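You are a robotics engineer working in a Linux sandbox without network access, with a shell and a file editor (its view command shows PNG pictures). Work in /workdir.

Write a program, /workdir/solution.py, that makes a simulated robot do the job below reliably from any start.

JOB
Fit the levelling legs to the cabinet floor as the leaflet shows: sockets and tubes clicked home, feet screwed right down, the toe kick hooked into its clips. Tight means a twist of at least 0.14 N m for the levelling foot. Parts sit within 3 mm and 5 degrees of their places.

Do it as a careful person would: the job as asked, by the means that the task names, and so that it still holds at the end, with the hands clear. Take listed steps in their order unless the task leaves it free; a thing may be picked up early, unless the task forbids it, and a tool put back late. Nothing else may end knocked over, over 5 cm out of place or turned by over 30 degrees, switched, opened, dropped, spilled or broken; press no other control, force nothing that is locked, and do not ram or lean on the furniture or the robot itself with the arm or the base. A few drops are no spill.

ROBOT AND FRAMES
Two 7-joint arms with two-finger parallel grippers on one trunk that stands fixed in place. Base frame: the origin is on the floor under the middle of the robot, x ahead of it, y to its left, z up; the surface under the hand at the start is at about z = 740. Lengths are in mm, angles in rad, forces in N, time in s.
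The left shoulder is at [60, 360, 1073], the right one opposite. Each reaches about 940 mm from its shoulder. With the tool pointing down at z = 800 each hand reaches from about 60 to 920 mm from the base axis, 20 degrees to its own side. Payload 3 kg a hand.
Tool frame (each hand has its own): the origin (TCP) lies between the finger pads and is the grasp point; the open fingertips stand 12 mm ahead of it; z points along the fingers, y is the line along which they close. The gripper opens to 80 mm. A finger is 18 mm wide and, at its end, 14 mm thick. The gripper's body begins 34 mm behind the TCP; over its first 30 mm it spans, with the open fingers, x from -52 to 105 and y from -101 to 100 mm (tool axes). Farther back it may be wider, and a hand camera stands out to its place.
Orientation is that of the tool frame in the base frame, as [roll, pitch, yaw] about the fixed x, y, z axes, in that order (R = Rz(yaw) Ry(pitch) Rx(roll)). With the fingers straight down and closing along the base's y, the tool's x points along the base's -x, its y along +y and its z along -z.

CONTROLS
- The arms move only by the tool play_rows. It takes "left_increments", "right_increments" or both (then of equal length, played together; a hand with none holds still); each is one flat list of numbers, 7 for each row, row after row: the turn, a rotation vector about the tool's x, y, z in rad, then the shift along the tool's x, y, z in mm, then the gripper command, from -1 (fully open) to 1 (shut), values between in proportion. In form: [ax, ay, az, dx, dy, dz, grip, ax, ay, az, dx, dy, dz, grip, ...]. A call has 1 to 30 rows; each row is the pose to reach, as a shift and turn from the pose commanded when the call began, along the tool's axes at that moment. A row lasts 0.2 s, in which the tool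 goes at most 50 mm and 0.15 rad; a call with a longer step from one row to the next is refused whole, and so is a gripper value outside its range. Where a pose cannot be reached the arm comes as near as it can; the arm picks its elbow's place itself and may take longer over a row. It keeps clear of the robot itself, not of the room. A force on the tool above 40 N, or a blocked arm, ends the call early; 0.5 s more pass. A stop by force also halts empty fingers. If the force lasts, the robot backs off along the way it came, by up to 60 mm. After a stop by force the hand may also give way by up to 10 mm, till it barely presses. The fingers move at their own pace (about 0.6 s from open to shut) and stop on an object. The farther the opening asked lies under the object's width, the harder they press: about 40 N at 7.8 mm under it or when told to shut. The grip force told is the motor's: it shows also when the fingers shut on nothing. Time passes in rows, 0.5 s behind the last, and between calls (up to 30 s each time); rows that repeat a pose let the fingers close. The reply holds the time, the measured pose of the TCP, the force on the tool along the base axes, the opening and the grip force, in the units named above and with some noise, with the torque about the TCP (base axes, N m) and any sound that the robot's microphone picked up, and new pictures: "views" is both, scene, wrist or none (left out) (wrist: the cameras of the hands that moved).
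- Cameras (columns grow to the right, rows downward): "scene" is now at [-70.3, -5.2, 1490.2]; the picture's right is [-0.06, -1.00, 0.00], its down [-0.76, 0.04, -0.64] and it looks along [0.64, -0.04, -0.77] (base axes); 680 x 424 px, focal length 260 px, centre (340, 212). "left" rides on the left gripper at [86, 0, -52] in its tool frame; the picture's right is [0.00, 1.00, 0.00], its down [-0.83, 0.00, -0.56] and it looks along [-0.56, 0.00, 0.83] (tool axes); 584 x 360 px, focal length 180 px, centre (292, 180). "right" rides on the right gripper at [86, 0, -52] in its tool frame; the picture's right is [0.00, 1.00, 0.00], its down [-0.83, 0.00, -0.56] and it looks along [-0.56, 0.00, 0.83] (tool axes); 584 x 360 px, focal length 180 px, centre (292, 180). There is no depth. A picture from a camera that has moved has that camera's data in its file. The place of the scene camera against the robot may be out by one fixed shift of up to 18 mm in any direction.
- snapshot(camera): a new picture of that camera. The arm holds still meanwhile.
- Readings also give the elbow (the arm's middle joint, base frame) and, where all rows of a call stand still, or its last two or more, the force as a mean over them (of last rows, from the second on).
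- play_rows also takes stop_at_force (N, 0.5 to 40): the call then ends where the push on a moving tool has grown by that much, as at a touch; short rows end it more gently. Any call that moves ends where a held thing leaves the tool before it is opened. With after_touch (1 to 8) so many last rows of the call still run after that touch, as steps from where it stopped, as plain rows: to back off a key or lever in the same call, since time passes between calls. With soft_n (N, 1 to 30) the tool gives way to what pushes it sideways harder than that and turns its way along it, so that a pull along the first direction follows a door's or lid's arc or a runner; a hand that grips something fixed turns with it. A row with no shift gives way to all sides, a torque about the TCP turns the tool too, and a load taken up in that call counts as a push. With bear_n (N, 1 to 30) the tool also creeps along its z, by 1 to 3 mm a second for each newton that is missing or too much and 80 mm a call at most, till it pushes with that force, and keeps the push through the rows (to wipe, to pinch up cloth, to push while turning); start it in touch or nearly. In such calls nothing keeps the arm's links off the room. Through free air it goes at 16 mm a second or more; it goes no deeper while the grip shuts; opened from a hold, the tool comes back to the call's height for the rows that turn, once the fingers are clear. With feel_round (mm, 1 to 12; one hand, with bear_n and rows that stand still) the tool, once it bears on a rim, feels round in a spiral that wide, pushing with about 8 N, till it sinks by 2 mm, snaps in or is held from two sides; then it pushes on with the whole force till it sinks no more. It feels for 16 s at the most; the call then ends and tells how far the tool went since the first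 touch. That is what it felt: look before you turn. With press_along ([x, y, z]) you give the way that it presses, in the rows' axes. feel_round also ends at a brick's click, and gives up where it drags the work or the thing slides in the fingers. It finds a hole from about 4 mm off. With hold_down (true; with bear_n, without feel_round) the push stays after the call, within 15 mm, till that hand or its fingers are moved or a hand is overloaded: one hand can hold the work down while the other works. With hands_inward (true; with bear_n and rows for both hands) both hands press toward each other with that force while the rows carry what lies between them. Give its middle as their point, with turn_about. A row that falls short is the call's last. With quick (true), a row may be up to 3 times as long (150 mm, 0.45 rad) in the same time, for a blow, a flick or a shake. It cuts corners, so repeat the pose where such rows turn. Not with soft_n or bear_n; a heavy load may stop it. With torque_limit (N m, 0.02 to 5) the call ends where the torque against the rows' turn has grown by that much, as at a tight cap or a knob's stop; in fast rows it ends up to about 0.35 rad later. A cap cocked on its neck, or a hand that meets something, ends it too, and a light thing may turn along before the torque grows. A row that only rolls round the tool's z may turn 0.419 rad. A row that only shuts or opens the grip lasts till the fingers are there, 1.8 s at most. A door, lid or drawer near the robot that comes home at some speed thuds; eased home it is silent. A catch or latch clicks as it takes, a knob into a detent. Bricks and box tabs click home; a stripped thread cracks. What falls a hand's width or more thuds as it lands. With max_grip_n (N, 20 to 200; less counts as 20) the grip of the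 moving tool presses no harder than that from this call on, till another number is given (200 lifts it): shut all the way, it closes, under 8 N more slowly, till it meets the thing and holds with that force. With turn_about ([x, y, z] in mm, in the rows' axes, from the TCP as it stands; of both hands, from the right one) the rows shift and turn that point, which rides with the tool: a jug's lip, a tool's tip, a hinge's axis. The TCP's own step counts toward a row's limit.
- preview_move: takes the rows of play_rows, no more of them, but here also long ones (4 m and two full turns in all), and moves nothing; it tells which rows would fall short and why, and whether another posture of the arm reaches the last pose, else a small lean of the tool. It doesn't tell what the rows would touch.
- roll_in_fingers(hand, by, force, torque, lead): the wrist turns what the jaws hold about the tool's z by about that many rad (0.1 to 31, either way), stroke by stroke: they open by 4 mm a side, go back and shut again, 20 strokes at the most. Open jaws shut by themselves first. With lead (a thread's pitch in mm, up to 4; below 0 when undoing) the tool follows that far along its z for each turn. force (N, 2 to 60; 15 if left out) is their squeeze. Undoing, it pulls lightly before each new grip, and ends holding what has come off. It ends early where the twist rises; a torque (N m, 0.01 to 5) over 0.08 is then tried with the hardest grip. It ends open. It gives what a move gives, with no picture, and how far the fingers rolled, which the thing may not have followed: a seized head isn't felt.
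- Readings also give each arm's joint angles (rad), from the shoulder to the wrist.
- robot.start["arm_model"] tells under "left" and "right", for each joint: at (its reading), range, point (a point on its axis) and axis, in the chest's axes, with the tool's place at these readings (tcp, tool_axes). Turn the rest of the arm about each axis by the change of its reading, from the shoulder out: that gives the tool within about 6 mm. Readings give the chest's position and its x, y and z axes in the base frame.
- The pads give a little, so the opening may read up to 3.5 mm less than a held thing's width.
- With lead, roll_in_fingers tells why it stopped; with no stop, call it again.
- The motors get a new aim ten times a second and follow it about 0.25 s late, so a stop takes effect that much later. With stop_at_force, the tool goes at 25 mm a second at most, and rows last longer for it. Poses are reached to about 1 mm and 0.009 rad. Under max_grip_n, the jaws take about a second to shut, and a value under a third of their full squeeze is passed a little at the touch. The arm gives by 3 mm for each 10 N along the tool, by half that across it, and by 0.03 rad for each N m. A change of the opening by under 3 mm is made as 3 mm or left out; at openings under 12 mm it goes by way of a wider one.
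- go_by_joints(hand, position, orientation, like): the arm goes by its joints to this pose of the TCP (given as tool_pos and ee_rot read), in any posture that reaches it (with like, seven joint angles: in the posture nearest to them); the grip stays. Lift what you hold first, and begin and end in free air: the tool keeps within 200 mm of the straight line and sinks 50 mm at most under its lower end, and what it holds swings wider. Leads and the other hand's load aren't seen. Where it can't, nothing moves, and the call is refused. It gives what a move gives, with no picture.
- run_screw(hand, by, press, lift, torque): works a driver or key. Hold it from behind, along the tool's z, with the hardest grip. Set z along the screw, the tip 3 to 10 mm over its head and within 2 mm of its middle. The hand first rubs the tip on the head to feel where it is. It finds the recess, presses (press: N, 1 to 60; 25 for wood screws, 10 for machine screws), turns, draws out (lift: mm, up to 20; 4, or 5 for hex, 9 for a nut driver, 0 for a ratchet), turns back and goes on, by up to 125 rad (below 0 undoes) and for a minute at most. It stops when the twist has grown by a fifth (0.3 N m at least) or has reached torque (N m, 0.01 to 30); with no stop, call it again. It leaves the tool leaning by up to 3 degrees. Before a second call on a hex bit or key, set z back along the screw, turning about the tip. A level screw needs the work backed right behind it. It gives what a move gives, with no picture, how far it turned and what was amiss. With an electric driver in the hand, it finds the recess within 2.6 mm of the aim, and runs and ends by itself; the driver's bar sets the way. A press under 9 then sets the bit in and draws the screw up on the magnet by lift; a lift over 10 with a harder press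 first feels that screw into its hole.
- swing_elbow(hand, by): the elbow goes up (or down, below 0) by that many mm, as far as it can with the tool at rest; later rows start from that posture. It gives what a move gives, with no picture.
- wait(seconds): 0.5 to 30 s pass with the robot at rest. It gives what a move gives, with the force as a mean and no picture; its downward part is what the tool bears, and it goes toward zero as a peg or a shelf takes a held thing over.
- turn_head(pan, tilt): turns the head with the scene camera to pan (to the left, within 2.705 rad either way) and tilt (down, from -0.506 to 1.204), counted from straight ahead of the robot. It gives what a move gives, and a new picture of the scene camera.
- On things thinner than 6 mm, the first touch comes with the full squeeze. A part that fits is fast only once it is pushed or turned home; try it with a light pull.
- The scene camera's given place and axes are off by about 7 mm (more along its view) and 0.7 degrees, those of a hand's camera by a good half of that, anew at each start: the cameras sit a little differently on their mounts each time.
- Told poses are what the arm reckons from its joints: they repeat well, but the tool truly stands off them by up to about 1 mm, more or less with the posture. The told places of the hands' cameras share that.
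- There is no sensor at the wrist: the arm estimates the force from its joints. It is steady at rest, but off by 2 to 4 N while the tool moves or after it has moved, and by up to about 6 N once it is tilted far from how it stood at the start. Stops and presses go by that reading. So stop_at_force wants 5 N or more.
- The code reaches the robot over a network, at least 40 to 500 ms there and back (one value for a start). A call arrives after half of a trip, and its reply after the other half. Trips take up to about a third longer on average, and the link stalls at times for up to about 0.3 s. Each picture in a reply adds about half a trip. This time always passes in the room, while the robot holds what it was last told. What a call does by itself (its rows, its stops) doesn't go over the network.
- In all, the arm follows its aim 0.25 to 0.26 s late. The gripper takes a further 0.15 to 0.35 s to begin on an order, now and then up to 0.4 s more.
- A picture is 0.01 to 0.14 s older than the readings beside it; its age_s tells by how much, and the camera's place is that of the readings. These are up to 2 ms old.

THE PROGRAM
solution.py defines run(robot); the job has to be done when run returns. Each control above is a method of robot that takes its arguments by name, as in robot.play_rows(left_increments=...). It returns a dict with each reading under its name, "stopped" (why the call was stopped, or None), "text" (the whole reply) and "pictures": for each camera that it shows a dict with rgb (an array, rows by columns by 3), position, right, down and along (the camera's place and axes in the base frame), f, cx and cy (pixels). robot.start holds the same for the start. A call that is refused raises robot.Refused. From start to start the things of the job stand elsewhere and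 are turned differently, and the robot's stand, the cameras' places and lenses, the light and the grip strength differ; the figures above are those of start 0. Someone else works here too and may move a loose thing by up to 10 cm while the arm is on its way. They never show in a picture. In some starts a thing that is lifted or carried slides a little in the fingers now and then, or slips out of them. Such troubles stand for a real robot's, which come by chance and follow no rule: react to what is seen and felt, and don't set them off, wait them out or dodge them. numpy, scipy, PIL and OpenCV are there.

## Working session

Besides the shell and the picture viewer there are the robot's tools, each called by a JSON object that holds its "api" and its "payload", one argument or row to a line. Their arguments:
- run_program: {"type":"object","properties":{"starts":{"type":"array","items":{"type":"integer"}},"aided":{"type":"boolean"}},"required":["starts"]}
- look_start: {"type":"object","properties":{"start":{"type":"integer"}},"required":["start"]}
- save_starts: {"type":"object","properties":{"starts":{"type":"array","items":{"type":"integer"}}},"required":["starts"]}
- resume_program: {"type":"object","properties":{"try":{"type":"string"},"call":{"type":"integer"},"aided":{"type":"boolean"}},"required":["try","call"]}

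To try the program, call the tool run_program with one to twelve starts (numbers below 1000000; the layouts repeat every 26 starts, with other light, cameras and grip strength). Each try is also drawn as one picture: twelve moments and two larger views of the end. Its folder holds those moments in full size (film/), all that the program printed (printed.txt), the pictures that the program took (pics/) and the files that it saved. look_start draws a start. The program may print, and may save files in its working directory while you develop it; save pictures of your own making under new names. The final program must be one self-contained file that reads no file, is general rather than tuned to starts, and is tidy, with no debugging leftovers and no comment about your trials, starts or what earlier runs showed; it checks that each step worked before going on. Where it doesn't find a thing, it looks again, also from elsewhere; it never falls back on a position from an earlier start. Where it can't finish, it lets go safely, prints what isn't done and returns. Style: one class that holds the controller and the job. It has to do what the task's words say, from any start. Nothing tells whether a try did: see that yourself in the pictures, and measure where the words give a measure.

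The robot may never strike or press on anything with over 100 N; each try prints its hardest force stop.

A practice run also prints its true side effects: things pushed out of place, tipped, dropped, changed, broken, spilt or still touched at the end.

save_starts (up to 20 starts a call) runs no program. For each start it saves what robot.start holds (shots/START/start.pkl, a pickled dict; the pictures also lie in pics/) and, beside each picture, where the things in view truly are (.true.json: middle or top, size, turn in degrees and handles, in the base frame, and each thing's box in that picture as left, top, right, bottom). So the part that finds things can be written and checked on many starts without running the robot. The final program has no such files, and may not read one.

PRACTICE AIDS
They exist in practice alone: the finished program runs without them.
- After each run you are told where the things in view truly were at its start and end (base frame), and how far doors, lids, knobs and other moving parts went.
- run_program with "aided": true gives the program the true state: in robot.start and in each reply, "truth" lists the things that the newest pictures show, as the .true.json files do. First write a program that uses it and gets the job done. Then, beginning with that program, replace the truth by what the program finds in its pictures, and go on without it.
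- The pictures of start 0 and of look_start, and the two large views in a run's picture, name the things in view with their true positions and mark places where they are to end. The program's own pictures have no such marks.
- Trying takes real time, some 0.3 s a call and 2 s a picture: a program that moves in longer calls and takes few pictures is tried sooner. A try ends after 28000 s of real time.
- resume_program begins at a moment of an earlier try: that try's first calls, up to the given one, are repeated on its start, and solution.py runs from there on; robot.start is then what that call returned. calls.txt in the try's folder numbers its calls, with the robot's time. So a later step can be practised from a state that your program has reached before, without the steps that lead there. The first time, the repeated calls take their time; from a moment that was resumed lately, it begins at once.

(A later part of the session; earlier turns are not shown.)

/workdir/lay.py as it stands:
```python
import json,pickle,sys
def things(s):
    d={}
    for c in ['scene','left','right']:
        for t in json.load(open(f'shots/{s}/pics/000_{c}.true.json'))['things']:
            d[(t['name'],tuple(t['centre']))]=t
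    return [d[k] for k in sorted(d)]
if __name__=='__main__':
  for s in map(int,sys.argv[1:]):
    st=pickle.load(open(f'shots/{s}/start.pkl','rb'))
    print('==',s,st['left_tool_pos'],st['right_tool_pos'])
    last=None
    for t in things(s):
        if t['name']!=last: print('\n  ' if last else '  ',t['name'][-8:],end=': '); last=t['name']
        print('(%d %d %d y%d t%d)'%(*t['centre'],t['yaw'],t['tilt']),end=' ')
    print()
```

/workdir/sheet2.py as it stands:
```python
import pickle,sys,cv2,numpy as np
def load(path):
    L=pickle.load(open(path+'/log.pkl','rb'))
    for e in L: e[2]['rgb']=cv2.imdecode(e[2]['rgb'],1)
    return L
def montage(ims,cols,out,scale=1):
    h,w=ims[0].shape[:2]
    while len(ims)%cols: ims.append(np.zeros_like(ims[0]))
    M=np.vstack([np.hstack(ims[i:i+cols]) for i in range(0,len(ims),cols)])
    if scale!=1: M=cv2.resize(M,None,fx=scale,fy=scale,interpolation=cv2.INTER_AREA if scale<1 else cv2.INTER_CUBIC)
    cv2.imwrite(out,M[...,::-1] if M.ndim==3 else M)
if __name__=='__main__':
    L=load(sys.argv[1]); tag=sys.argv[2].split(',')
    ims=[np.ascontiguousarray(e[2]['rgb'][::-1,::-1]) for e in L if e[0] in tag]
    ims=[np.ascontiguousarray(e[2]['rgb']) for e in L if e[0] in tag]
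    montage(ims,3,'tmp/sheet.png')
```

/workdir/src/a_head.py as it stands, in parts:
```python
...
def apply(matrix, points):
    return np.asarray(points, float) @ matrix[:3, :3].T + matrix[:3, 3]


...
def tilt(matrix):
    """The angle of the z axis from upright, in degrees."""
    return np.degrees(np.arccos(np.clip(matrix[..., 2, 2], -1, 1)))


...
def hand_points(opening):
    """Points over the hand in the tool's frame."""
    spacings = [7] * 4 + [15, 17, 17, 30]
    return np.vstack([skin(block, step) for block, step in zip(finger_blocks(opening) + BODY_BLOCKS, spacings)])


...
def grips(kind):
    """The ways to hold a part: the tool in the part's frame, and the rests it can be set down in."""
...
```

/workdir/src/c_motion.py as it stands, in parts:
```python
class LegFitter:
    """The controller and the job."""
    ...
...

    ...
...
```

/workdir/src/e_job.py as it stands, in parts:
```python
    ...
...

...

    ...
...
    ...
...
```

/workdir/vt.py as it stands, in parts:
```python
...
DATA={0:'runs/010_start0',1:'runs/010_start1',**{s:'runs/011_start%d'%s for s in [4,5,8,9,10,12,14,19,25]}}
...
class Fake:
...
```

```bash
        return np.hstack([(goals[:, :3, 3] - tools[:, :3, 3]) / 300, spin])

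    def inverse(self, hand, goals, seeds=None):
        """Joint angles for the poses, and the strain of each posture (infinite out of reach).

        Without seeds the posture is an easy one with the elbow up; with seeds it is the
        nearest to them, as the arm itself would take it.
        """
        low, high = np.array(self.arms[hand]['range']).T
        low[3] = 0.52
        angles = self.easy_postures(hand, goals) if seeds is None else seeds.copy()
        for i in range(36 if seeds is None else 14):
            tools, places, lines = self.forward(hand, angles)
            levers = np.cross(lines, tools[:, None, :3, 3] - places) / 300
            jacobian = np.concatenate([levers, lines], 2).transpose(0, 2, 1)
            drift = np.zeros_like(angles)
            if seeds is None and i < 28:
                drift = np.clip(low + 0.55 - angles, 0, None) - np.clip(angles - high + 0.55, 0, None)
                drift[:, 3] = 0
                drift = 0.5 * drift - 0.08 * angles * [0, 0, 1, 0, 0.5, 0, 0]
            wanted = self.errors(tools, goals)[..., None] - jacobian @ drift[..., None]
            normal = jacobian @ jacobian.transpose(0, 2, 1) + 4e-4 * np.eye(6)
            step = (jacobian.transpose(0, 2, 1) @ np.linalg.solve(normal, wanted))[..., 0] + drift
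            step *= np.minimum(1, 0.4 / (abs(step).max(1, keepdims=True) + 1e-9))
            angles = np.clip(angles + step, low + 0.03, high - 0.03)
        tools, places, _ = self.forward(hand, angles)
        missed = np.linalg.norm(self.errors(tools, goals), axis=1) > 0.003
        room = np.minimum(angles - low, high - angles)
        strain = (np.clip(0.5 - room, 0, None) ** 2).sum(1) * 12 + 0.25 * angles[:, 2] ** 2 + 0.1 * angles[:, 4] ** 2
        odd = (abs(angles[:, [0, 2]]).max(1) > 1.7) | (angles[:, 1] < -0.7)
        cramped = self.clearance(places[:, 5:], self.fixtures, 85) < 85
        return angles, np.where(missed | odd | cramped, np.inf, strain)

    def easy_postures(self, hand, goals):
        """Elbow-up postures that face the poses, with the last joint turned to suit them."""
        arm = self.arms[hand]
        reach = goals[:, :3, 3] - 200 * goals[:, :3, 2] - apply(self.chest, arm['point'][0])
        angles = np.tile([0.0, 0.45, 0.0, 1.95, 0.0, 0.75, 0.0], (len(goals), 1))
        angles[:, 0] = np.arctan2(reach[:, 1], reach[:, 0]) * np.sign(arm['axis'][0][2])
        tools, _, lines = self.forward(hand, angles)
        left = tools[:, :3, :3].transpose(0, 2, 1) @ goals[:, :3, :3]
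        twist = np.arctan2(left[:, 1, 0] - left[:, 0, 1], left[:, 0, 0] + left[:, 1, 1])
        twist *= np.sign((lines[:, 6] * tools[:, :3, 2]).sum(1))
        middle = np.mean(arm['range'][6])
        angles[:, 6] = np.clip((twist - middle + np.pi) % (2 * np.pi) - np.pi + middle, *arm['range'][6])
        return angles

    # ------------------------------------------------------------------------ room

    def things(self, *without):
        return [thing for thing in self.fixtures + self.loose + self.fitted
                if all(thing is not other for other in without)]

    @staticmethod
    def clearance(clouds, things, most=25.0):
        """For each cloud of points its distance from the things and the bench, up to a limit."""
        low, high = clouds.min(1), clouds.max(1)
        gaps = np.minimum(2.5 * (low[:, 2] - BENCH_Z), most)
        for thing in things:
            box = apply(thing.pose, np.vstack([corners(solid) for solid in bulk(thing.kind)]))
            first, last = box.min(0) - most, box.max(0) + most
            near = np.flatnonzero((high > first).all(1) & (low < last).all(1) & (gaps > 0))
            cloud, point = np.nonzero(((clouds[near] > first) & (clouds[near] < last)).all(2))
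            points = apply(np.linalg.inv(thing.pose), clouds[near[cloud], point])
            np.minimum.at(gaps, near[cloud], distance(bulk(thing.kind), points))
        return gaps

    def load_points(self, hand):
        """Points over the hand and what it holds, in the tool's frame."""
        load = self.held[hand]
        if load is None:
            return hand_points(self.opening[hand])
        outer = [piece if len(piece) > 8 else skin(piece, 20) for piece in pieces(load.part.kind)]
        return np.vstack([hand_points(load.width), apply(load.within, np.vstack(outer))])

    @staticmethod
    def raised(tools, points):
        """The tool poses lifted till the points pass over everything on the bench."""
        lowest = carried(tools, points)[..., 2].min(1)
        return shifted(tools, np.outer(np.clip(CLEAR_Z - lowest, 0, None), UP))

    # ------------------------------------------------------------------------ moving

    def play(self, hand, steps, **options):
        """Play rows: poses relative to the commanded one, in the tool's axes."""
        grip = 1 - self.opening[hand] / 40
        rows = [float(x) for step in steps for x in (*rotvec(step[:3, :3]), *step[:3, 3], grip)]
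        self.state = self.robot.play_rows(**{hand + '_increments': rows}, views='none', **options)
        free = not self.state['stopped'] and 'bear_n' not in options
        self.aim[hand] = self.aim[hand] @ steps[-1] if free else self.measured(hand)
        return not self.state['stopped']

    def glide(self, hand, goal, stride=20.0, **options):
        """Go straight to a pose; false if the move was stopped."""
        way = np.linalg.inv(self.aim[hand]) @ goal
        spin = rotvec(way[:3, :3])
        count = int(np.clip(max(np.linalg.norm(way[:3, 3]) / stride, np.linalg.norm(spin) / 0.1) + 1, 1, 30))
        shares = np.arange(1, count + 1) / count
        return self.play(hand, [pose(way[:3, 3] * s, turn(spin, s)) for s in shares], **options)

    def settle(self, hand):
        """Let the arm come to rest in free air, and count further rows from where it then is."""
        self.state = self.robot.wait(seconds=0.5)
        self.aim[hand] = self.measured(hand)

    def reach(self, hand, goal):
        """Go to a pose in free air and take out what error remains; false if it is not reached."""
        for _ in range(3):
            if not self.glide(hand, goal):
                return False
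            self.settle(hand)
            if apart(self.aim[hand], goal)[0] < 0.5:
                break
        return apart(self.aim[hand], goal)[0] < 2.5

    def set_opening(self, hand, width):
        self.opening[hand] = float(min(width, 80))
        self.play(hand, [np.eye(4)] * 5)

    def swing(self, hand, angles):
        """Go by the joints to a posture; false if that is refused or stopped."""
        goal = self.forward(hand, angles[None])[0][0]
        euler = Rotation.from_matrix(goal[:3, :3]).as_euler('xyz')
        try:
            self.state = self.robot.go_by_joints(hand=hand, position=(goal[:3, 3] - self.offset[hand]).tolist(),
                                                 orientation=euler.tolist(), like=angles.tolist())
        except self.robot.Refused:
            return False
        self.aim[hand] = self.measured(hand) if self.state['stopped'] else goal
        return not self.state['stopped']

    def route(self, hand, start, goal, depth=3):
        """Postures that lead clear of everything from one posture to another, or none."""
        postures = np.linspace(start, goal, 17)
        tools, joints, _ = self.forward(hand, postures)
        places = tools[:, :3, 3]
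        gaps = self.clearance(carried(tools, self.load_points(hand)), self.things())
        gaps = np.minimum(gaps, self.clearance(joints[:, 5:], self.fixtures, 100) - 75)
        stray = np.linalg.norm(places - np.linspace(places[0], places[-1], 17), axis=1).max()
        sinks = min(places[0, 2], places[-1, 2]) - places[:, 2].min()
        if stray < 110 and sinks < 30 and gaps.min() >= min(20, gaps[0] - 2, gaps[-1] - 2):
            return [goal]
        for detour in ([0, 0, 25], [-70, 0, 60], [-150, 0, 100]) if depth else ():
            middle = pose((places[0] + places[-1]) / 2 + detour, tools[8, :3, :3])
            angles, strain = self.inverse(hand, middle[None], postures[8:9])
            first = np.isfinite(strain[0]) and self.route(hand, start, angles[0], depth - 1)
            second = first and self.route(hand, angles[0], goal, depth - 1)
            if second:
                return first + second
        return None

    def travel(self, hand, angles):
        """Carry the hand over the bench to a posture, with the other arm out of the way."""
        if hand in self.parked:
            self.park(OTHER[hand])
        self.parked.discard(hand)
        return self.follow(hand, angles)

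    def follow(self, hand, angles):
        postures = self.route(hand, self.joints(hand), angles)
        return bool(postures) and all(self.swing(hand, posture) for posture in postures)

    def rise(self, hand):
        """Lift the hand straight up till it and its load pass over everything on the bench."""
        goal = self.raised(self.aim[hand][None], self.load_points(hand))[0]
        return apart(goal, self.aim[hand])[0] < 3 or self.glide(hand, goal, 25)

    def park(self, hand):
        if hand not in self.parked:
            self.rise(hand)
            place = apply(self.chest, self.arms[hand]['point'][0]) * [1, 1, 0] + [270, 260 * SIDE[hand], 1010]
            angles = self.inverse(hand, pose(place, tool_axes(0.4 * SIDE[hand]))[None])[0][0]
            if self.follow(hand, angles):
                self.parked.add(hand)
E
cat > src/d_see.py <<'E'

    # ------------------------------------------------------------------------ looking

    def look(self, hand):
        self.settle(hand)
        return self.view_of(hand, self.robot.snapshot(camera=hand)['pictures'][hand])

    def view_of(self, hand, picture):
        axes = Rotation.from_matrix(np.column_stack([picture[key] for key in ('right', 'down', 'along')]))
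        view = Record(hand=hand, told=pose(picture['position'] + self.offset[hand], axes.as_matrix()),
                      f=picture['f'], centre=np.array([picture['cx'], picture['cy']]) - 0.5,
                      tool=self.measured(hand), width=self.state[hand + '_width'], raw=picture['rgb'])
        return self.develop(view)

    def develop(self, view):
        """Give a view the camera's true geometry, the panel as its white, and a mask of the hand."""
        aim_view(view, self.mount[view.hand])
        view.rgb = cv2.GaussianBlur((view.raw / self.white[view.hand]).astype(np.float32), (0, 0), 0.6)
        own = [apply(view.tool, block) for block in finger_blocks(view.width) + BODY_BLOCKS[:1]]
        view.visible = 1 - cover(view, own, 3)
        view.tones = tones_of(view.rgb, cover(view, placed_pieces('panel', self.panel.pose) if self.panel else [], 2))
        return view

    def unhidden(self, view):
        """The view without what the tall boards hide."""
        return screened(view, [thing for thing in self.fixtures if thing.kind in ('kick', 'leaflet')])

    def look_from(self, hand, tools, costs=0.0):
        """A view from the easiest of some tool poses that is high, clear and in reach, or none."""
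        points = self.load_points(hand)
        tools = self.raised(np.array(tools), points)
        angles, strain = self.inverse(hand, tools)
        strain = strain + costs + np.where(self.clearance(carried(tools, points), self.things()) < 24, np.inf, 0)
        for k in np.argsort(strain)[:3]:
            if np.isfinite(strain[k]) and self.travel(hand, angles[k]):
                return self.look(hand)
        return None

    def look_over(self, hand, target, yaw=0.0, pitch=-0.3, away=255):
        """A view of a target, from as nearly the given side as the arm allows."""
        changes = grid([0, -0.4, 0.4], [0, 0.2, 0.4, 0.6])
        tools = [looking_at(target, away, yaw + change[0], pitch + change[1]) for change in changes]
        return self.look_from(hand, tools, 10 * abs(changes).sum(1))

    def find_panel(self, hand):
        """Where the panel roughly lies, looking from several places if need be."""
        for x, y in ((600, 40), (650, 200), (560, -120), (720, 0)):
            view = self.look_over(hand, np.array([x, y * SIDE[hand], BENCH_Z]), pitch=-0.2, away=330)
            if view:
                middle, shifts = np.array([635, 0, BENCH_Z + PANEL_THICKNESS]), grid(range(-200, 201, 8), range(-360, 361, 8), [0])
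                placed, contrast = max((best_shift([view], 'panel', pose(middle, turn(UP, yaw)), shifts, 6)
                                        for yaw in (-0.1, 0, 0.1)), key=lambda entry: entry[1])
                if contrast > 0.25:
                    yield placed, view

    def calibrate(self, hand):
        """Learn the hand's camera and the arm's offset from the panel; gives the views taken."""
        side = SIDE[hand]
        for placed, first in self.find_panel(hand):
            views = [self.look_over(hand, apply(placed, [0, 25 * side, 0]), yaw * side, pitch, away) for yaw, pitch, away
                     in ((0, -0.1, 250), (-1.4, -0.35, 225), (-1.4, 0.05, 250), (1.1, -0.35, 215), (1.1, 0, 250))]
            views = [first] + [view for view in views if view]
            inner = apply(placed, grid(range(-80, 81, 20), range(-70, 71, 20), [0]))
            self.white[hand] = np.median(np.vstack([sample(view.raw, project(view, inner)) for view in views]), 0)
            views = [self.develop(view) for view in views]
            placed, mount, share = fit_panel(views[1:], placed, np.zeros(6), 1, (10, 6, 3, 2))
            if share < 0.6 or len(views) < 4:
                continue
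            self.mount[hand] = mount
            if self.panel is None:
                self.panel = Record(kind='panel', pose=placed)
                self.fixtures += [self.panel, Record(kind='jig', pose=placed)]
            views += self.sweep(hand)
            placed, self.mount[hand], _ = fit_panel(views, placed, mount, 1, (2, 2))
            self.offset[hand] = self.panel.pose[:3, 3] - placed[:3, 3]
            self.panel.pose = shifted(placed, self.offset[hand])
            self.settle(hand)
            for view in views:
                view.told, view.tool = shifted(view.told, self.offset[hand]), shifted(view.tool, self.offset[hand])
            return views
        raise Unfinished('the floor panel was not found')

    def sweep(self, hand):
        """Views over the hand's side of the bench, from other places each time."""
        side, angle = SIDE[hand], 2.4 * self.surveys
        change = 35 * min(self.surveys, 1) * np.array([np.cos(angle), np.sin(angle), 0])
        columns = [0] * min(self.surveys, 1) + ([200, 450] if hand == 'left' else [190, 370, 540])
        views = []
        for k, y in enumerate(columns):
            for x, pitch in ((-80, -0.35), (170, -0.1))[::(-1) ** k]:
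                views.append(self.look_over(hand, apply(self.panel.pose, change + [x, y * side, -8]), 0, pitch, 260))
        return [view for view in views if view]

    def fit_fixture(self, views, kind, guesses, spread, slack):
        """A fixture looked for round some guesses in the panel's frame; none if it does not show."""
        step = max(spread) / 20
        shifts = grid(*[np.arange(-size, size + 1, step) for size in spread], [0])
        views = best_views(views, apply(self.panel.pose, guesses[0][:3, 3]), 8)
        placed, _ = max((best_shift(views, kind, self.panel.pose @ guess, shifts, step) for guess in guesses),
                        key=lambda entry: entry[1])
        placed, share = fit_outline(views, kind, placed, slack, (max(step, 5), max(step / 2, 4), 4, 3, 2))
        return Record(kind=kind, pose=placed) if share > 0.3 else None

    def find_fixtures(self, views):
        """Add the racks, the leaflet and the toe kick to the model of the bench."""
        for place in ([75, 300, 1], [75, -280, 7]):
            rack = self.fit_fixture(views, 'rack', [pose(place)], (30, 30), [5, 5, 5, 0.001, 0.001, 0.05])
            self.fixtures.append(rack or Record(kind='rack', pose=self.panel.pose @ pose(place)))
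        leans = [pose([260, 0, -18], turn(UP, yaw) @ turn([0, 1, 0], -np.pi / 3)) for yaw in np.arange(-0.2, 0.21, 0.05)]
        self.leaflet = self.fit_fixture(views, 'leaflet', leans, (60, 240), [10, 10, 10, 0.03, 0.01, 0.03])
        stands = [pose([0, -420, 33], turn(UP, yaw)) for yaw in (0, -0.08, 0.08)]
        self.kick = self.fit_fixture(views, 'kick', stands, (100, 100), [5, 5, 5, 0.05, 0.05, 0.05])
        if self.leaflet:
            self.fixtures.append(self.leaflet)
        if self.kick:
            self.fixtures += [self.kick, Record(kind='holder', pose=self.kick.pose)]

    def likelihood(self, part):
        """How well a fitted outline is borne out by the way the part would have to lie."""
        points = np.vstack(placed_pieces(part.kind, part.pose))
        gap = self.clearance(points[None], self.fixtures)[0]
        odd = min(abs(tilt(part.pose) - rest) for rest in SHAPES[part.kind].rests)
        sunk = BENCH_Z - points[:, 2].min()
        return part.score * ramp(gap, 24, 9) * ramp(sunk, 9, 4) * (1 - 0.25 * ramp(odd, 5, 20))

    def find_parts(self, views):
        """All the loose parts that the views show."""
        views = [screened(self.unhidden(view), self.fitted) for view in views]
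        middle, guesses, found = self.panel.pose[:2, 3], [], []
        wanted = {kind: count - len(self.legs_with(kind)) for kind, count in NEEDED.items()}
        for tone in {SHAPES[kind].tone for kind in NEEDED if wanted[kind]}:
            for place in blobs(views, tone, middle - [220, 610], middle + [400, 610]):
                for kind in [kind for kind in NEEDED if wanted[kind] and SHAPES[kind].tone == tone]:
                    guesses += guesses_at(best_views(views, place + 20 * UP, 4), kind, place)
        for guess in sorted(guesses, key=self.likelihood, reverse=True):
            alike = [part for part in found if SHAPES[part.kind].tone == SHAPES[guess.kind].tone]
            room = all(apart(part.pose, guess.pose)[0] > 24 for part in found + self.fitted)
            if (wanted[guess.kind] and room and self.likelihood(guess) > 0.2
                    and filled(guess.views, guess.kind, guess.pose, alike) > 0.4):
                wanted[guess.kind] -= 1
                found.append(guess)
        found = [Record(kind=part.kind, pose=part.pose, vote=0.0, tries=0) for part in found]
        for part in found:
            self.judge_ends(part, views, found)
        return found

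    def judge_ends(self, part, views, neighbours):
        """Turn a tube's pose so that its z points to the end which the views show to be open."""
        if part.kind == 'tube':
            for view in views:
                depth = np.linalg.norm(part.pose[:3, 3] - view.place)
                before = [thing for thing in neighbours + self.fitted
                          if thing is not part and np.linalg.norm(thing.pose[:3, 3] - view.place) < depth]
                part.vote += open_end([screened(view, before)], part.pose)
            if part.vote < 0:
                part.pose, part.vote = part.pose @ pose(axes=turn([0, 1, 0], np.pi)), -part.vote

    def look_into(self, tube):
        """Look at the ends of a tube till it is sure which of them is open."""
        for attempt in range(4):
            if tube.vote >= 1:
                return
            ends = [end for end in (1, -1) if end * tube.pose[2, 2] > -0.5]
            choices = [(end, side, pitch, lead) for end in ends for side in (0, -0.5, 0.5)
                       for pitch in (-0.1, 0.15) for lead in (0, 60)]
            tools, costs = [], []
            for end, side, pitch, lead in choices:
                mouth, yaw = apply(tube.pose, 36 * end * UP), heading(-end * tube.pose[:3, 2]) + side
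                tool = looking_at(mouth - lead * turn(UP, yaw)[:, 0], 210, yaw, pitch)
                camera = apply(self.raised(tool[None], hand_points(80.0))[0], CAMERA_AT)
                ray = unit(camera - mouth)
                blocked = self.clearance((mouth + np.outer(np.arange(12, 120, 6), ray))[None], self.things(tube))[0] < 8
                tools.append(tool)
                costs.append(12 * (1 - end * ray @ tube.pose[:3, 2]) + 10 * blocked + 3 * ((end + attempt) % 4 == 2))
            hand = 'left' if tube.pose[1, 3] > 0 else 'right'
            costs = np.array(costs) + 2 * attempt * np.cos(np.arange(len(costs)) * attempt)
            view = self.look_from(hand, tools, costs) or self.look_from(OTHER[hand], tools, costs)
            if view is None:
                return
            self.confirm(tube, [view])

    def confirm(self, part, views):
        """Refine a loose part's pose from fresh views; false if it is not where it was."""
        views = [screened(self.unhidden(view), self.fitted) for view in views]
        slack = [0.5] * 3 + ([0.005, 0.005, 0.05] if part.kind == 'clip' else [0.02, 0.02, 0.001])
        placed, share = fit_outline(views, part.kind, part.pose, slack, (5, 4, 3, 2, 2))
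        if share < 0.4 or filled(views, part.kind, placed) < 0.65:
            return False
        part.pose = placed
        self.judge_ends(part, views, self.loose)
        return True

    def undisturbed(self, view):
        """Whether the loose parts that a view shows well are still where they were."""
        view = screened(self.unhidden(view), self.fitted)
        for part in self.loose:
            shown = sample(view.visible, project(view, np.vstack(placed_pieces(part.kind, part.pose)))).mean()
            steep = unit(view.place - part.pose[:3, 3])[2] > 0.55
            if shown > 0.8 and steep and filled([view], part.kind, part.pose) < 0.3:
                return False
        return True

    def missing(self):
        return [kind for kind, count in NEEDED.items()
                if sum(part.kind == kind for part in self.loose + self.fitted) < count]

    def survey(self):
        """Find the loose parts anew, and look once more from elsewhere if some do not show."""
        for _ in range(2):
            self.surveys += 1
            hands = sorted(HANDS, key=lambda hand: hand in self.parked)
            self.loose = self.find_parts([view for hand in hands for view in self.sweep(hand)])
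            if not self.missing():
                return

    def track_panel(self, view, *others):
        """Follow the panel, which has some play in its jig, and the parts fitted to it."""
        view = screened(view, self.loose + self.fitted + list(others))
        placed = fit_panel([view], self.panel.pose, self.mount[view.hand], 1e-3, (4, 3, 2))[0]
        if apart(placed, self.panel.pose)[0] < 6:
            for part in self.fitted:
                part.pose = placed @ np.linalg.inv(self.panel.pose) @ part.pose
            self.panel.pose = placed

    def look_in_hand(self, hand):
        """Measure how the part sits in the fingers; gives the view, or none if the part does not show."""
        load, view = self.held[hand], self.look(hand)
        kind, expected = load.part.kind, view.tool @ load.within
        slack = [0.6, 0.1, 0.3, 0.003, 0.03, 0.05 if kind == 'clip' else 0.001]
        starts = [np.eye(4)] + [pose([x, 0, z], turn([0, 1, 0], lean)) for x, z, lean
                                in grid([-6, 0, 6], [-7, 0, 5], [-0.3, 0, 0.3])]
        best = (expected, 0.0)
        for start in starts:
            fit = fit_outline([view], kind, view.tool @ start @ load.within, slack, (7, 5, 3, 2, 2))
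            fit = fit_outline([view], kind, fit[0], slack, (2, 2))
            best = max(best, fit, key=lambda entry: entry[1])
            if best[1] > 0.7:
                break
        if best[1] < 0.35 or not self.holding(hand):
            return None
        load.within, load.part.pose = np.linalg.inv(view.tool) @ best[0], best[0]
        return view
E
cat > src/e_job.py <<'E'

    # ------------------------------------------------------------------------ planning

    def legs_with(self, kind):
        return [part.leg for part in self.fitted if part.kind == kind]

    def open_legs(self, kind):
        """The legs that are ready for a kind of part and still lack it; clips go on the front ones."""
        ready = {'socket': range(4), 'tube': self.legs_with('socket')}.get(kind, self.legs_with('tube'))
        return [leg for leg in ready if leg not in self.legs_with(kind) and (kind != 'clip' or HOLES[leg, 0] < 0)]

    def seat(self, leg, height, yaw=np.pi):
        return self.panel.pose @ pose(HOLES[leg] + height * UP, turn(UP, yaw))

    def postures(self, hand, tools, points):
        """For tool poses reached from behind and above: the postures on top, and the strain of the way."""
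        backs = tools @ pose(-BACK_OFF * UP)
        tops = self.raised(backs, points)
        low, strain = self.inverse(hand, tools)
        middle, more = self.inverse(hand, backs, low)
        angles, most = self.inverse(hand, tops, middle)
        cramped = self.clearance(carried(tops, points), self.fixtures) < 15
        return angles, np.where(cramped, np.inf, np.maximum(strain, np.maximum(more, most)))

    def best_fit(self, hand, kind, within):
        """The easiest leg and turn at which a hand can fit a part that it holds so, or none."""
        yaws = [np.pi] if kind == 'clip' else np.arange(16) * np.pi / 8
        choices = list(product(self.open_legs(kind), yaws))
        tools = np.array([self.seat(leg, SHAPES[kind].home, yaw) @ np.linalg.inv(within) for leg, yaw in choices])
        points = np.vstack([hand_points(60.0), apply(within, np.vstack(pieces(kind)))])
        tops = self.raised(shifted(tools, (SHAPES[kind].entry - SHAPES[kind].home + LOOK_RISE) * UP), points)
        low, strain = self.inverse(hand, tools)
        angles, more = self.inverse(hand, tops, low)
        strain = np.maximum(strain, more) + 0.5 * (1 + tools[:, 0, 0])
        for k in np.argsort(strain):
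            leg, yaw = choices[k]
            others = [thing for thing in self.things() if getattr(thing, 'leg', None) != leg]
            if np.isfinite(strain[k]) and self.clearance(carried(tools[k:k + 1], hand_points(60.0)), others)[0] > 5:
                return Record(cost=strain[k], leg=leg, yaw=yaw, angles=angles[k])
        return None

    def best_rest(self, hand, part, grip, lying):
        """The easiest free place on the panel where a hand can set a part down, or none."""
        spots = grid(range(-110, 111, 44), range(-110, 111, 55), [0])
        spots = apply(self.panel.pose, spots[np.linalg.norm(spots[:, None] - HOLES, axis=2).min(1) > 55])
        room = self.clearance(spots[:, None] + 20 * UP, [p for p in self.loose + self.fitted if p is not part], 90)
        places = np.array([pose(spot, turn(UP, yaw)) @ lying for spot in spots[room > 45]
                           for yaw in np.arange(12) * np.pi / 6]).reshape(-1, 4, 4)
        tools, points = places @ grip.tool, hand_points(grip.width + 16)
        gaps = np.minimum(*[self.clearance(carried(tools @ pose(-back * UP), points), self.things(part, self.panel))
                            for back in (0, BACK_OFF)])
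        places, tools, gaps = places[gaps > 10], tools[gaps > 10], gaps[gaps > 10]
        if not len(places):
            return None
        angles, strain = self.postures(hand, tools, np.vstack([points, apply(np.linalg.inv(grip.tool), np.vstack(pieces(part.kind)))]))
        shoulders = np.array([apply(self.chest, self.arms[arm]['point'][0])[:2] for arm in HANDS])
        far = np.linalg.norm(places[:, None, :2, 3] - shoulders, axis=2).max(1)
        costs = strain + (25 - gaps) / 8 + ramp(far, 620, 760) ** 2 * 4
        k = costs.argmin()
        return Record(cost=costs[k], pose=places[k], angles=angles[k]) if np.isfinite(costs[k]) else None

    def grasps(self, part):
        """The grasps of a part that the room round it allows."""
        frame = part.pose if part.kind == 'clip' else levelled(part.pose)
        spins = [0] if part.kind == 'clip' else np.arange(24) * np.pi / 12
        frames = [frame @ pose(axes=turn(UP, spin)) for spin in spins]
        found = []
        for width, play in product({grip.width for grip in grips(part.kind)}, (11, 24)):
            choices = [(grip, placed) for grip in grips(part.kind) if grip.width == width for placed in frames]
            tools = np.array([placed @ grip.tool for grip, placed in choices])
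            gaps = np.where((tilt(tools) > 114) & (abs(tools[:, 2, 1]) < 0.55), play / 2, 0)
            points = hand_points(width + play)
            for way in (np.eye(4), pose(-18 * UP), pose(-BACK_OFF * UP)):
                live = np.flatnonzero(gaps > 2)
                gaps[live] = np.minimum(gaps[live], self.clearance(carried(tools[live] @ way, points), self.things(part), 12))
            for back, rise in ((0, 20), (0, 50), (BACK_OFF, 25), (BACK_OFF, 60)):
                live = np.flatnonzero(gaps > 2)
                lifted = shifted(tools[live] @ pose(-back * UP), rise * UP)
                gaps[live] = np.minimum(gaps[live], self.clearance(carried(lifted, points), self.things(part), 12))
            for k in np.flatnonzero(gaps > 2):
                grip, lean = choices[k][0], 180 - tilt(tools[k])
                again = sum(np.linalg.norm(tools[k] - failed, axis=0)[:3].max() < 0.45 and apart(tools[k], failed)[0] < 30
                            for failed in self.failed_grasps)
                cost = grip.cost + ((12 - gaps[k]) / 3.2) ** 2 + (lean / 40) ** 2 + 6 * tools[k, 2, 1] ** 2 + 5 * again
                found.append(Record(part=part, grip=grip, tool=tools[k], opening=width + play, cost=cost + 3 * part.tries))
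        return found

    def plan(self, parts):
        """The best next pick among some parts of a kind: to fit one, or to set one down better."""
        kind, plans = parts[0].kind, []
        grasps = [grasp for part in parts for grasp in self.grasps(part)]
        for hand in HANDS:
            fits = {id(grip): self.best_fit(hand, kind, np.linalg.inv(grip.tool)) for grip in grips(kind) if grip.fits}
            best = {}
            for grasp in grasps:
                fit = fits.get(id(grasp.grip))
                for rest, lying in [(fit.cost, None)] if fit else grasp.grip.rests[:2]:
                    key = (id(grasp.part), lying is None or round(tilt(lying)), *np.round(grasp.tool[:3, 1:3], 2).ravel())
                    if key not in best or grasp.cost + rest < best[key].cost:
                        best[key] = Record(**{**vars(grasp), 'cost': grasp.cost + rest}, hand=hand, lying=lying)
            if best:
                choices = list(best.values())
                angles, strain = self.postures(hand, np.array([plan.tool for plan in choices]), hand_points(80.0))
                for plan, posture, cost in zip(choices, angles, strain):
                    plan.angles, plan.cost = posture, plan.cost + cost
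                plans += [plan for plan in choices if np.isfinite(plan.cost)]
        chosen, rests = None, {}
        for plan in sorted(plans, key=lambda plan: plan.cost):
            if chosen and plan.cost > chosen.cost:
                break
            if plan.lying is not None:
                key = (plan.hand, id(plan.lying))
                if key not in rests:
                    rests[key] = self.best_rest(plan.hand, plan.part, plan.grip, plan.lying)
                plan.rest = rests[key]
                plan.cost += plan.rest.cost if plan.rest else np.inf
            if np.isfinite(plan.cost) and (chosen is None or plan.cost < chosen.cost):
                chosen = plan
        return chosen

    # ------------------------------------------------------------------------ handling

    def holding(self, hand):
        load = self.held[hand]
        return load is not None and -7 < self.state[hand + '_width'] - load.width < 5

    def height(self, hand):
        """How high over the panel the held part is."""
        return (self.measured(hand) @ self.held[hand].within)[2, 3] - self.panel.pose[2, 3]

    def pick(self, plan):
        """Take a part as planned, after checking it from close by; false if it is not in the hand."""
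        hand, part, planned = plan.hand, plan.part, plan.part.pose
        within = np.linalg.inv(planned) @ plan.tool
        if not self.travel(hand, plan.angles):
            self.failed_grasps.append(plan.tool)
            return False
        self.set_opening(hand, plan.opening)
        views = [self.look(hand)]
        if not self.undisturbed(views[0]):
            raise Lost
        arrived = self.glide(hand, plan.tool @ pose(-BACK_OFF * UP))
        views.append(self.look(hand))
        if not self.confirm(part, views) or not self.undisturbed(views[1]):
            raise Lost
        tool = part.pose @ within
        gap = self.clearance(apply(tool, hand_points(plan.opening))[None], self.things(part))[0]
        moved, turned = apart(planned, part.pose)
        if moved > 6 or turned > 10 or gap < 1.5 or not arrived or not self.reach(hand, tool @ pose(-22 * UP)):
            self.failed_grasps += [plan.tool] * int(moved < 2)
            self.withdraw(hand, 0)
            return False
        if not self.glide(hand, tool, 6, stop_at_force=9):
            self.failed_grasps.append(plan.tool)
            self.withdraw(hand)
            raise Lost
        self.set_opening(hand, 0)
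        self.loose.remove(part)
        self.held[hand] = Record(part=part, width=plan.grip.width, within=np.linalg.inv(plan.grip.tool))
        if not self.holding(hand):
            self.failed_grasps.append(plan.tool)
            self.let_go(hand)
            raise Lost
        self.glide(hand, shifted(self.aim[hand], 25 * UP), 8)
        self.rise(hand)
        return True

    def withdraw(self, hand, back=BACK_OFF):
        """Draw the open hand back along its fingers, then up."""
        self.glide(hand, self.aim[hand] @ pose(-back * UP), 12)
        self.settle(hand)
        self.rise(hand)

    def unload(self, hand):
        """Ease off a push till the hand barely presses."""
        for _ in range(4):
            self.settle(hand)
            force = self.state[hand + '_ft_force'][2]
            if force < 4:
                return
            self.glide(hand, shifted(self.aim[hand], 0.33 * (force - 1) * UP), 4)

    def let_go(self, hand):
        width, self.held[hand] = self.held[hand].width, None
        self.set_opening(hand, width + 16)
        self.withdraw(hand)

    def carry(self, hand, angles):
        """Carry the held part to a posture and see how it sits in the fingers there."""
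        arrived = self.holding(hand) and self.travel(hand, angles)
        view = self.holding(hand) and self.look_in_hand(hand)
        if not self.holding(hand):
            raise Lost
        return view if arrived else None

    def set_down(self, hand, rest):
        """Stand the held part on the panel."""
        load = self.held[hand]
        self.carry(hand, rest.angles)
        goal = rest.pose @ np.linalg.inv(load.within)
        self.reach(hand, shifted(goal, 9 * UP))
        self.glide(hand, shifted(goal, -4 * UP), 2, stop_at_force=6)
        if not self.holding(hand):
            raise Lost
        self.unload(hand)
        load.part.pose = rest.pose
        self.loose.append(load.part)
        self.let_go(hand)

    def put_aside(self, hand):
        """Set the held part down in the best rest that its place in the fingers allows."""
        load = self.held[hand]
        self.rise(hand)
        tool = np.linalg.inv(load.within)
        grip = min(grips(load.part.kind), key=lambda grip: np.linalg.norm((grip.tool - tool) * [40, 40, 40, 1]))
        for _, lying in grip.rests:
            rest = self.best_rest(hand, load.part, Record(tool=tool, width=load.width), lying)
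            if rest:
                return self.set_down(hand, rest)
        raise Unfinished(f'there is no room to set down a {load.part.kind}')

    def bear(self, hand, force, rows, **options):
        """Push down with a force; true if something was heard to snap home."""
        down = (self.aim[hand][:3, :3].T @ -UP).tolist()
        self.play(hand, [np.eye(4)] * rows, bear_n=force, press_along=down, **options)
        return any(sound in self.state['text'] for sound in ('snap', 'click'))

    def slide_in(self, hand, fit):
        """Bring the held part over its leg and slide it into its seat lightly; false if it will not go."""
        load = self.held[hand]
        shape = SHAPES[load.part.kind]
        view = self.carry(hand, fit.angles)
        if view is None or tilt(load.part.pose) > 20:
            return False
        self.track_panel(view, load.part)
        tool = np.linalg.inv(load.within)
        if not self.reach(hand, self.seat(fit.leg, shape.entry + 5, fit.yaw) @ tool):
            return False
        snapped = self.bear(hand, 8, 6)
        if self.height(hand) > shape.entry - 6:
            snapped |= self.bear(hand, 10, 8, feel_round=4)
        for _ in range(3):
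            before = self.height(hand)
            if shape.rest + 2.5 < before < shape.entry - 4:
                snapped |= self.bear(hand, 8, 10)
            if before - self.height(hand) < 1:
                break
        load.snapped = snapped
        return self.holding(hand) and self.height(hand) < shape.rest + 4

    def fit(self, hand):
        """Fit the held part to a leg, or else set it down for another try."""
        load = self.held[hand]
        kind = load.part.kind
        for _ in range(3):
            fit = self.best_fit(hand, kind, load.within)
            if fit is None:
                break
            if self.slide_in(hand, fit):
                finish = {'clip': self.leave_clip, 'foot': self.screw_down}.get(kind, self.click_home)
                if not finish(hand, fit):
                    raise Lost
                self.fitted.append(Record(kind=kind, leg=fit.leg, pose=self.seat(fit.leg, SHAPES[kind].home)))
                return
            self.unload(hand)
            self.rise(hand)
        self.put_aside(hand)

    def click_home(self, hand, fit):
        load = self.held[hand]
        snapped = load.snapped
        for _ in range(3):
            snapped = snapped or self.bear(hand, 30, 10)
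        self.unload(hand)
        self.let_go(hand)
        return snapped

    def leave_clip(self, hand, fit):
        self.unload(hand)
        self.let_go(hand)
        return True

    def screw_down(self, hand, fit):
        """Turn the foot in from the middle of its tube till it is tight."""
        self.unload(hand)
        width, self.held[hand] = self.held[hand].width, None
        self.set_opening(hand, width + 14)
        self.settle(hand)
        axes = tool_axes(heading(-self.aim[hand][:3, 0]))
        self.reach(hand, pose(self.seat(fit.leg, SHAPES['foot'].rest + 13)[:3, 3], axes))
        rolled, tight = 0.0, False
        while rolled < 45 and not tight:
            self.state = self.robot.roll_in_fingers(hand=hand, by=22, lead=2.5, torque=TIGHT)
            rolled += max(self.state['fingers rolled'], 1)
            tight = 'torque' in (self.state['stopped'] or '')
        self.opening[hand] = 80.0
        self.settle(hand)
        self.withdraw(hand)
        return tight

    # ------------------------------------------------------------------------ the job

    def fit_all(self, kind):
        """Fit every part of a kind, finding the parts anew whenever one is not where it was."""
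        for _ in range(8 * NEEDED[kind]):
            if not self.open_legs(kind):
                break
            parts = [part for part in self.loose if part.kind == kind]
            for part in parts if kind == 'tube' else ():
                self.look_into(part)
            plan = self.plan(parts) if parts else None
            try:
                if plan is None:
                    raise Lost
                plan.part.tries += 1
                if self.pick(plan):
                    plan.part.tries -= 1
                    if plan.lying is None:
                        self.fit(plan.hand)
                    else:
                        self.set_down(plan.hand, plan.rest)
            except Lost:
                self.recover()
        if len(self.legs_with(kind)) < NEEDED[kind]:
            raise Unfinished(f'only {len(self.legs_with(kind))} of {NEEDED[kind]} of the {kind} parts are fitted')

    def recover(self):
        for hand in HANDS:
            if hand not in self.parked:
                self.held[hand] = None
                self.settle(hand)
                self.rise(hand)
                self.set_opening(hand, 80)
        if self.surveys > MOST_SURVEYS:
            raise Unfinished('parts keep going missing')
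        self.survey()

    def survey_bench(self):
        for hand in HANDS:
            self.park(hand)
        views = [view for hand in HANDS[::-1] for view in self.calibrate(hand)]
        views = [self.develop(view) for view in views]
        self.find_fixtures(views)
        self.loose = self.find_parts(views)
        if self.missing():
            self.survey()

    def work(self):
        try:
            self.survey_bench()
            for kind in NEEDED:
                self.fit_all(kind)
        except Unfinished as reason:
            print('Not done:', reason)
        for hand in HANDS:
            self.park(hand)


def run(robot):
    LegFitter(robot).work()
E
python3 - <<'E'
s=open('/workdir/src/a_head.py').read()
s=s.replace("BACK_OFF = 45.0\n","BACK_OFF = 45.0\nLOOK_RISE = 60.0\nTIGHT = 0.22\nMOST_SURVEYS = 14\n")
s=s.replace('''def rod(''','''class Lost(Exception):
    """A part is not where it was thought to be."""


class Unfinished(Exception):
    """The job cannot be carried on."""


def rod(''')
open('/workdir/src/a_head.py','w').write(s)
E
cat > vt.py <<'E'
import pickle,time,sys
exec(''.join(open('src/%s.py'%n).read() for n in('a_head','b_vision','c_motion','d_see','e_job')))
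from sheet2 import load,montage
from lay import things
DATA={0:'runs/010_start0',1:'runs/010_start1',**{s:'runs/011_start%d'%s for s in [4,5,8,9,10,12,14,19,25]}}
np.set_printoptions(precision=2,suppress=True,linewidth=190)
class Fake:
    def __init__(s,n): s.start=pickle.load(open(f'shots/{n}/start.pkl','rb'))
def mk(S,e):
    h=e[1]; S.state=dict(S.state); S.state[h+'_tool_pos']=e[4][:3,3]; S.state[h+'_ee_rot']=Rotation.from_matrix(e[4][:3,:3]).as_euler('xyz'); S.state[h+'_width']=e[5]
    return S.view_of(h,e[2])
def setup(s):
    L=load(DATA[s]); C=pickle.load(open('tmp/cal2.pkl','rb'))
    c=np.array([t for t in things(s) if 'panel' in t['name']][0]['centre'])+[0,0,9]
    S=LegFitter(Fake(s)); S.panel=Record(kind='panel',pose=pose(c)); S.fixtures=[S.panel,Record(kind='jig',pose=pose(c))]; V=[]
    for h in HANDS:
        P,S.mount[h],S.white[h]=C[s,h]; S.offset[h]=c-P[:3,3]
        V+=[mk(S,e) for e in L if e[1]==h]
    S.find_fixtures(V)
    return S,V,c
def draw(v,items,z=1):
    im=cv2.resize(np.clip(v.rgb*150,0,255).astype(np.uint8),None,fx=z,fy=z,interpolation=cv2.INTER_CUBIC)
    for k,p in items:
        for u in project(v,outline(v,k,p,2.0 if z>1 else 3)[0]):
            if abs(u).max()<2000: cv2.circle(im,tuple(np.round((u+.5)*z-.5).astype(int).tolist()),0,(0,255,0),-1)
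    return im
def crops(vs,at,items,tone,n=4,r=50,z=3):
    a=[];b=[]
    for v in best_views(vs,np.array(at,float),n):
        u=project(v,np.array(at,float)); M=np.array([[1,0,z*r-u[0]*z],[0,1,z*r-u[1]*z]])
        a.append(cv2.warpAffine(draw(v,items,z),M,(2*r*z,2*r*z)))
        t=(np.dstack([v.tones[tone]]*2+[1-v.visible])*255).astype(np.uint8)
        b.append(cv2.warpAffine(cv2.resize(t,None,fx=z,fy=z),M,(2*r*z,2*r*z)))
    pad=[np.zeros((2*r*z,2*r*z,3),np.uint8)]*(n-len(a))
    return a+pad+b+pad
def centre(p): return apply(p.pose,[10.3,0,0]) if p.kind=='clip' else p.pose[:3,3]
def compare(F,T):
    T=[t for t in T if any(k in t['name'][-6:] for k in NEEDED)]; used=set(); errs=[]
    for t in T:
        k=t['name'].split()[-1]; d=[np.linalg.norm(centre(p)-t['centre'])+(0 if p.kind==k else 99) for p in F]; i=int(np.argmin(d))
        if d[i]>15: print('  MISSING',k,t['centre'],t['tilt']); continue
        used.add(i); p=F[i]; dt=tilt(p.pose)-t['tilt']
        dy=(np.degrees(heading(p.pose[:3,0]))-t['yaw']+90+180)%360-180 if k=='clip' else 0
        x=''
        if k=='tube': x='/v%.1f'%(p.vote*(1 if t['tilt']<45 or np.cos(heading(p.pose[:3,2])-np.radians(t['yaw']))<0 else -1))
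        errs.append('%s%.1f/%.0f%s'%(k[0],d[i],dy if k=='clip' else dt,x))
    print('  ',' '.join(errs))
    for i,p in enumerate(F):
        if i not in used: print('  FALSE',p.kind,centre(p),round(tilt(p.pose)))
E
cat > v5.py <<'E'
exec(open('vt.py').read())
for s in ([int(a) for a in sys.argv[1:]] or DATA):
    S,V,c=setup(s); t0=time.time()
    F=S.find_parts(V); print('==',s,'%.1fs'%(time.time()-t0),[(f.kind,(f.pose[:3,3]-c).round().tolist()) for f in S.fixtures[2:-1]]); compare(F,things(s))
    pickle.dump((S.fixtures,F),open('tmp/found%d.pkl'%s,'wb'))
E
python3 v5.py
```

```text
== 0 4.7s [('rack', [75.0, 300.0, 1.0]), ('rack', [75.0, -280.0, 7.0]), ('leaflet', [262.0, 74.0, -16.0]), ('kick', [5.0, -425.0, 33.0])]
   s0.9/2 s0.9/2 s1.6/3 s1.8/5 t1.5/0/v-0.0 t0.8/4/v3.3 t0.6/-0/v0.7 t1.0/-5/v2.7 f1.2/1 f0.8/1 f0.6/-0 f0.6/2 c0.8/0 c0.7/0
== 1 4.4s [('rack', [75.0, 300.0, 1.0]), ('rack', [75.0, -280.0, 7.0]), ('leaflet', [272.0, -132.0, -16.0]), ('kick', [5.0, -425.0, 33.0])]
   s0.8/3 s1.3/1 s1.8/3 s0.7/2 t1.7/0/v0.9 t2.0/2/v1.8 t1.5/-3/v2.1 t1.2/-4/v9.7 f0.9/2 f0.9/2 f0.3/1 f0.8/2 c0.4/-0 c0.5/1
== 4 4.7s [('rack', [75.0, 300.0, 1.0]), ('rack', [75.0, -280.0, 7.0]), ('leaflet', [248.0, 57.0, -17.0]), ('kick', [5.0, -426.0, 32.0])]
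   s0.5/0 s0.5/4 s1.2/4 s0.7/1 t1.0/-3/v6.0 t0.9/1/v0.0 t0.6/-1/v0.1 t1.4/3/v4.0 f1.7/5 f0.4/1 f0.7/1 f0.9/1 c1.1/-1 c1.5/0
== 5 4.7s [('rack', [75.0, 300.0, 1.0]), ('rack', [75.0, -280.0, 7.0]), ('leaflet', [244.0, -3.0, -15.0]), ('kick', [5.0, -425.0, 32.0])]
   s0.2/2 s1.1/0 s1.3/0 s0.8/1 t0.4/1/v0.0 t1.4/-0/v4.7 t0.6/-0/v-0.0 t0.9/2/v4.0 f1.9/3 f1.3/4 f0.4/1 f0.8/2 c0.7/-0 c0.3/-0
== 8 4.6s [('rack', [75.0, 300.0, 1.0]), ('rack', [75.0, -280.0, 7.0]), ('leaflet', [255.0, 66.0, -14.0]), ('kick', [5.0, -425.0, 33.0])]
   s0.6/2 s0.6/-1 s0.7/2 s0.9/1 t0.9/0/v0.0 t0.6/0/v-0.0 t0.3/0/v0.0 t1.2/3/v6.4 f0.7/5 f0.4/2 f0.7/0 f0.7/1 c1.0/-1 c0.5/-1
== 9 4.6s [('rack', [75.0, 300.0, 1.0]), ('rack', [75.0, -280.0, 7.0]), ('leaflet', [271.0, 137.0, -15.0]), ('kick', [5.0, -425.0, 33.0])]
   s1.1/1 s0.4/2 s0.9/1 s0.9/1 t0.3/1/v0.0 t0.9/2/v1.2 t0.8/-1/v1.0 t0.9/-1/v0.6 f0.4/2 f0.6/3 f0.4/2 f0.3/2 c0.2/-1 c0.4/0
== 10 4.8s [('rack', [75.0, 300.0, 1.0]), ('rack', [75.0, -280.0, 7.0]), ('leaflet', [264.0, -0.0, -15.0]), ('kick', [5.0, -425.0, 33.0])]
   s1.7/-0 s2.8/2 s0.8/1 s2.2/-1 t1.7/-2/v3.0 t0.9/3/v3.3 t1.8/-3/v2.0 t2.0/3/v-0.0 f0.3/2 f1.5/4 f0.3/2 f1.1/2 c0.6/0 c0.6/0
== 12 4.8s [('rack', [76.0, 300.0, 1.0]), ('rack', [75.0, -280.0, 7.0]), ('leaflet', [265.0, 44.0, -16.0]), ('kick', [5.0, -425.0, 33.0])]
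   s1.2/2 s1.1/2 s1.4/2 s1.3/2 t0.9/-3/v6.9 t0.4/2/v7.5 t2.0/3/v-0.0 t1.5/1/v0.5 f0.8/1 f3.3/1 f1.1/1 f0.4/1 c1.9/-0 c0.8/-0
== 14 5.0s [('rack', [75.0, 300.0, 1.0]), ('rack', [75.0, -280.0, 7.0]), ('leaflet', [262.0, 105.0, -15.0]), ('kick', [4.0, -425.0, 33.0])]
   s1.0/2 s0.7/2 s1.0/2 s1.3/1 t1.2/-1/v0.3 t0.6/0/v-0.0 t1.0/-2/v8.8 t1.7/2/v1.0 f0.4/2 f4.3/10 f5.0/-1 f1.4/2 c0.4/0 c0.9/-1
== 19 5.3s [('rack', [75.0, 300.0, 1.0]), ('rack', [75.0, -280.0, 7.0]), ('leaflet', [255.0, 113.0, -16.0]), ('kick', [4.0, -425.0, 33.0])]
   s1.3/-1 s0.6/2 s1.8/0 s1.1/1 t1.9/4/v1.8 t1.2/1/v-0.0 t0.6/1/v-0.0 t1.5/2/v5.5 f0.8/1 f0.8/2 f0.9/2 f1.1/1 c0.4/0 c0.3/-0
== 25 4.9s [('rack', [75.0, 300.0, 1.0]), ('rack', [75.0, -280.0, 7.0]), ('leaflet', [265.0, -81.0, -15.0]), ('kick', [5.0, -425.0, 33.0])]
   s0.4/2 s0.7/1 s0.9/2 s0.8/2 t0.3/-0/v0.0 t1.4/1/v1.4 t0.7/0/v-0.0 t1.0/-1/v3.8 f1.3/0 f1.4/-1 f1.2/1 f1.3/-2 c1.1/1 c1.3/1
```

```bash
cd /workdir; cat > p1.py <<'E'
exec(open('vt.py').read())
for k in NEEDED: print(k,len(grips(k)),sum(g.fits for g in grips(k)),sum(bool(g.rests) for g in grips(k)))
print(len(hand_points(80.0)))
for s in ([int(a) for a in sys.argv[1:]] or DATA):
    S=LegFitter(Fake(s)); S.fixtures,S.loose=pickle.load(open('tmp/found%d.pkl'%s,'rb')); S.panel=S.fixtures[0]
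    print('==',s); t0=time.time()
    for kind in NEEDED:
        out=[]
        for _ in range(14):
            if not S.open_legs(kind): break
            p=S.plan([q for q in S.loose if q.kind==kind])
            if p is None: out.append('NONE'); break
            g=S.clearance(apply(p.tool,hand_points(p.opening))[None],S.things(p.part))[0]
            txt='%s t%d lean%d g%d c%.0f'%(p.hand[0],tilt(p.part.pose),180-tilt(p.tool),g,p.cost)
            if p.lying is None:
                f=S.best_fit(p.hand,kind,np.linalg.inv(p.grip.tool)); S.loose=[q for q in S.loose if q is not p.part]
                S.fitted.append(Record(kind=kind,leg=f.leg,pose=S.seat(f.leg,SHAPES[kind].home))); out.append(txt+' >L%d'%f.leg)
            else:
                p.part.pose=p.rest.pose; out.append(txt+' >r%d/%d'%(tilt(p.lying),180-tilt(p.lying@p.grip.tool)))
        print('  ',kind,' | '.join(out))
    print('   %.0fs'%(time.time()-t0))
E
python3 p1.py 0 1 14
```

```text
socket 134 3 134
tube 240 2 182
clip 10 10 10
foot 157 2 135
860
== 0
   socket l t2 lean2 g25 c0 >L1 | l t2 lean2 g25 c0 >L2 | l t2 lean2 g10 c1 >L3 | l t20 lean5 g13 c10 >r0/15 | r t0 lean0 g19 c0 >L0
   tube l t90 lean45 g10 c13 >r0/45 | r t0 lean0 g24 c0 >L0 | l t93 lean48 g8 c14 >r0/45 | r t0 lean0 g24 c0 >L3 | l t89 lean0 g16 c20 >r89/0 | l t89 lean0 g10 c20 >r89/0 | r t89 lean30 g5 c17 >r0/59 | l t0 lean0 g25 c0 >L1 | l t84 lean24 g2 c23 >r0/59 | l t0 lean0 g25 c0 >L2
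   clip NONE
   foot r t2 lean2 g12 c1 >L0 | r t6 lean6 g7 c3 >L3 | l t60 lean45 g11 c12 >r0/15 | l t0 lean0 g19 c1 >L1 | r t58 lean25 g4 c21 >r0/59 | l t0 lean0 g19 c1 >L2
   39s
== 1
   socket l t2 lean2 g25 c0 >L1 | l t3 lean3 g11 c1 >L2 | l t30 lean30 g9 c1 >L3 | l t2 lean42 g25 c14 >r0/45 | r t0 lean0 g22 c0 >L0
   tube l t92 lean32 g8 c14 >r0/59 | r t0 lean0 g25 c0 >L0 | l t90 lean0 g14 c20 >r89/0 | l t89 lean30 g6 c16 >r0/59 | r t0 lean0 g25 c0 >L3 | l t86 lean3 g17 c20 >r89/0 | r t89 lean45 g4 c19 >r0/45 | r t0 lean0 g25 c0 >L2 | l t85 lean4 g16 c20 >r89/0 | l t89 lean0 g10 c20 >r89/0 | l t89 lean0 g10 c20 >r89/0 | l t89 lean0 g10 c20 >r89/0 | l t89 lean0 g10 c20 >r89/0 | l t89 lean0 g10 c20 >r89/0
   clip r t0 lean0 g16 c2 >L3 | NONE
   foot r t2 lean2 g11 c1 >L0 | r t1 lean1 g14 c1 >L3 | r t1 lean13 g10 c12 >r0/15 | l t0 lean0 g17 c1 >L2
   39s
== 14
   socket l t1 lean1 g21 c0 >L0 | l t2 lean2 g25 c0 >L1 | l t1 lean1 g11 c1 >L2 | l t30 lean0 g17 c11 >r0/30 | r t0 lean0 g22 c0 >L3
   tube l t1 lean1 g25 c0 >L2 | r t89 lean29 g7 c15 >r0/59 | r t0 lean0 g25 c0 >L3 | l t90 lean0 g15 c20 >r89/0 | l t89 lean30 g6 c17 >r0/59 | r t0 lean0 g25 c0 >L0 | l t87 lean2 g8 c24 >r89/0 | l t89 lean30 g6 c17 >r0/59 | l t0 lean0 g24 c0 >L1
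   clip r t0 lean0 g13 c2 >L3 | NONE
   foot r t1 lean1 g25 c1 >L3 | r t9 lean9 g25 c1 >L0 | r t2 lean2 g20 c2 >L2 | NONE
   35s
```

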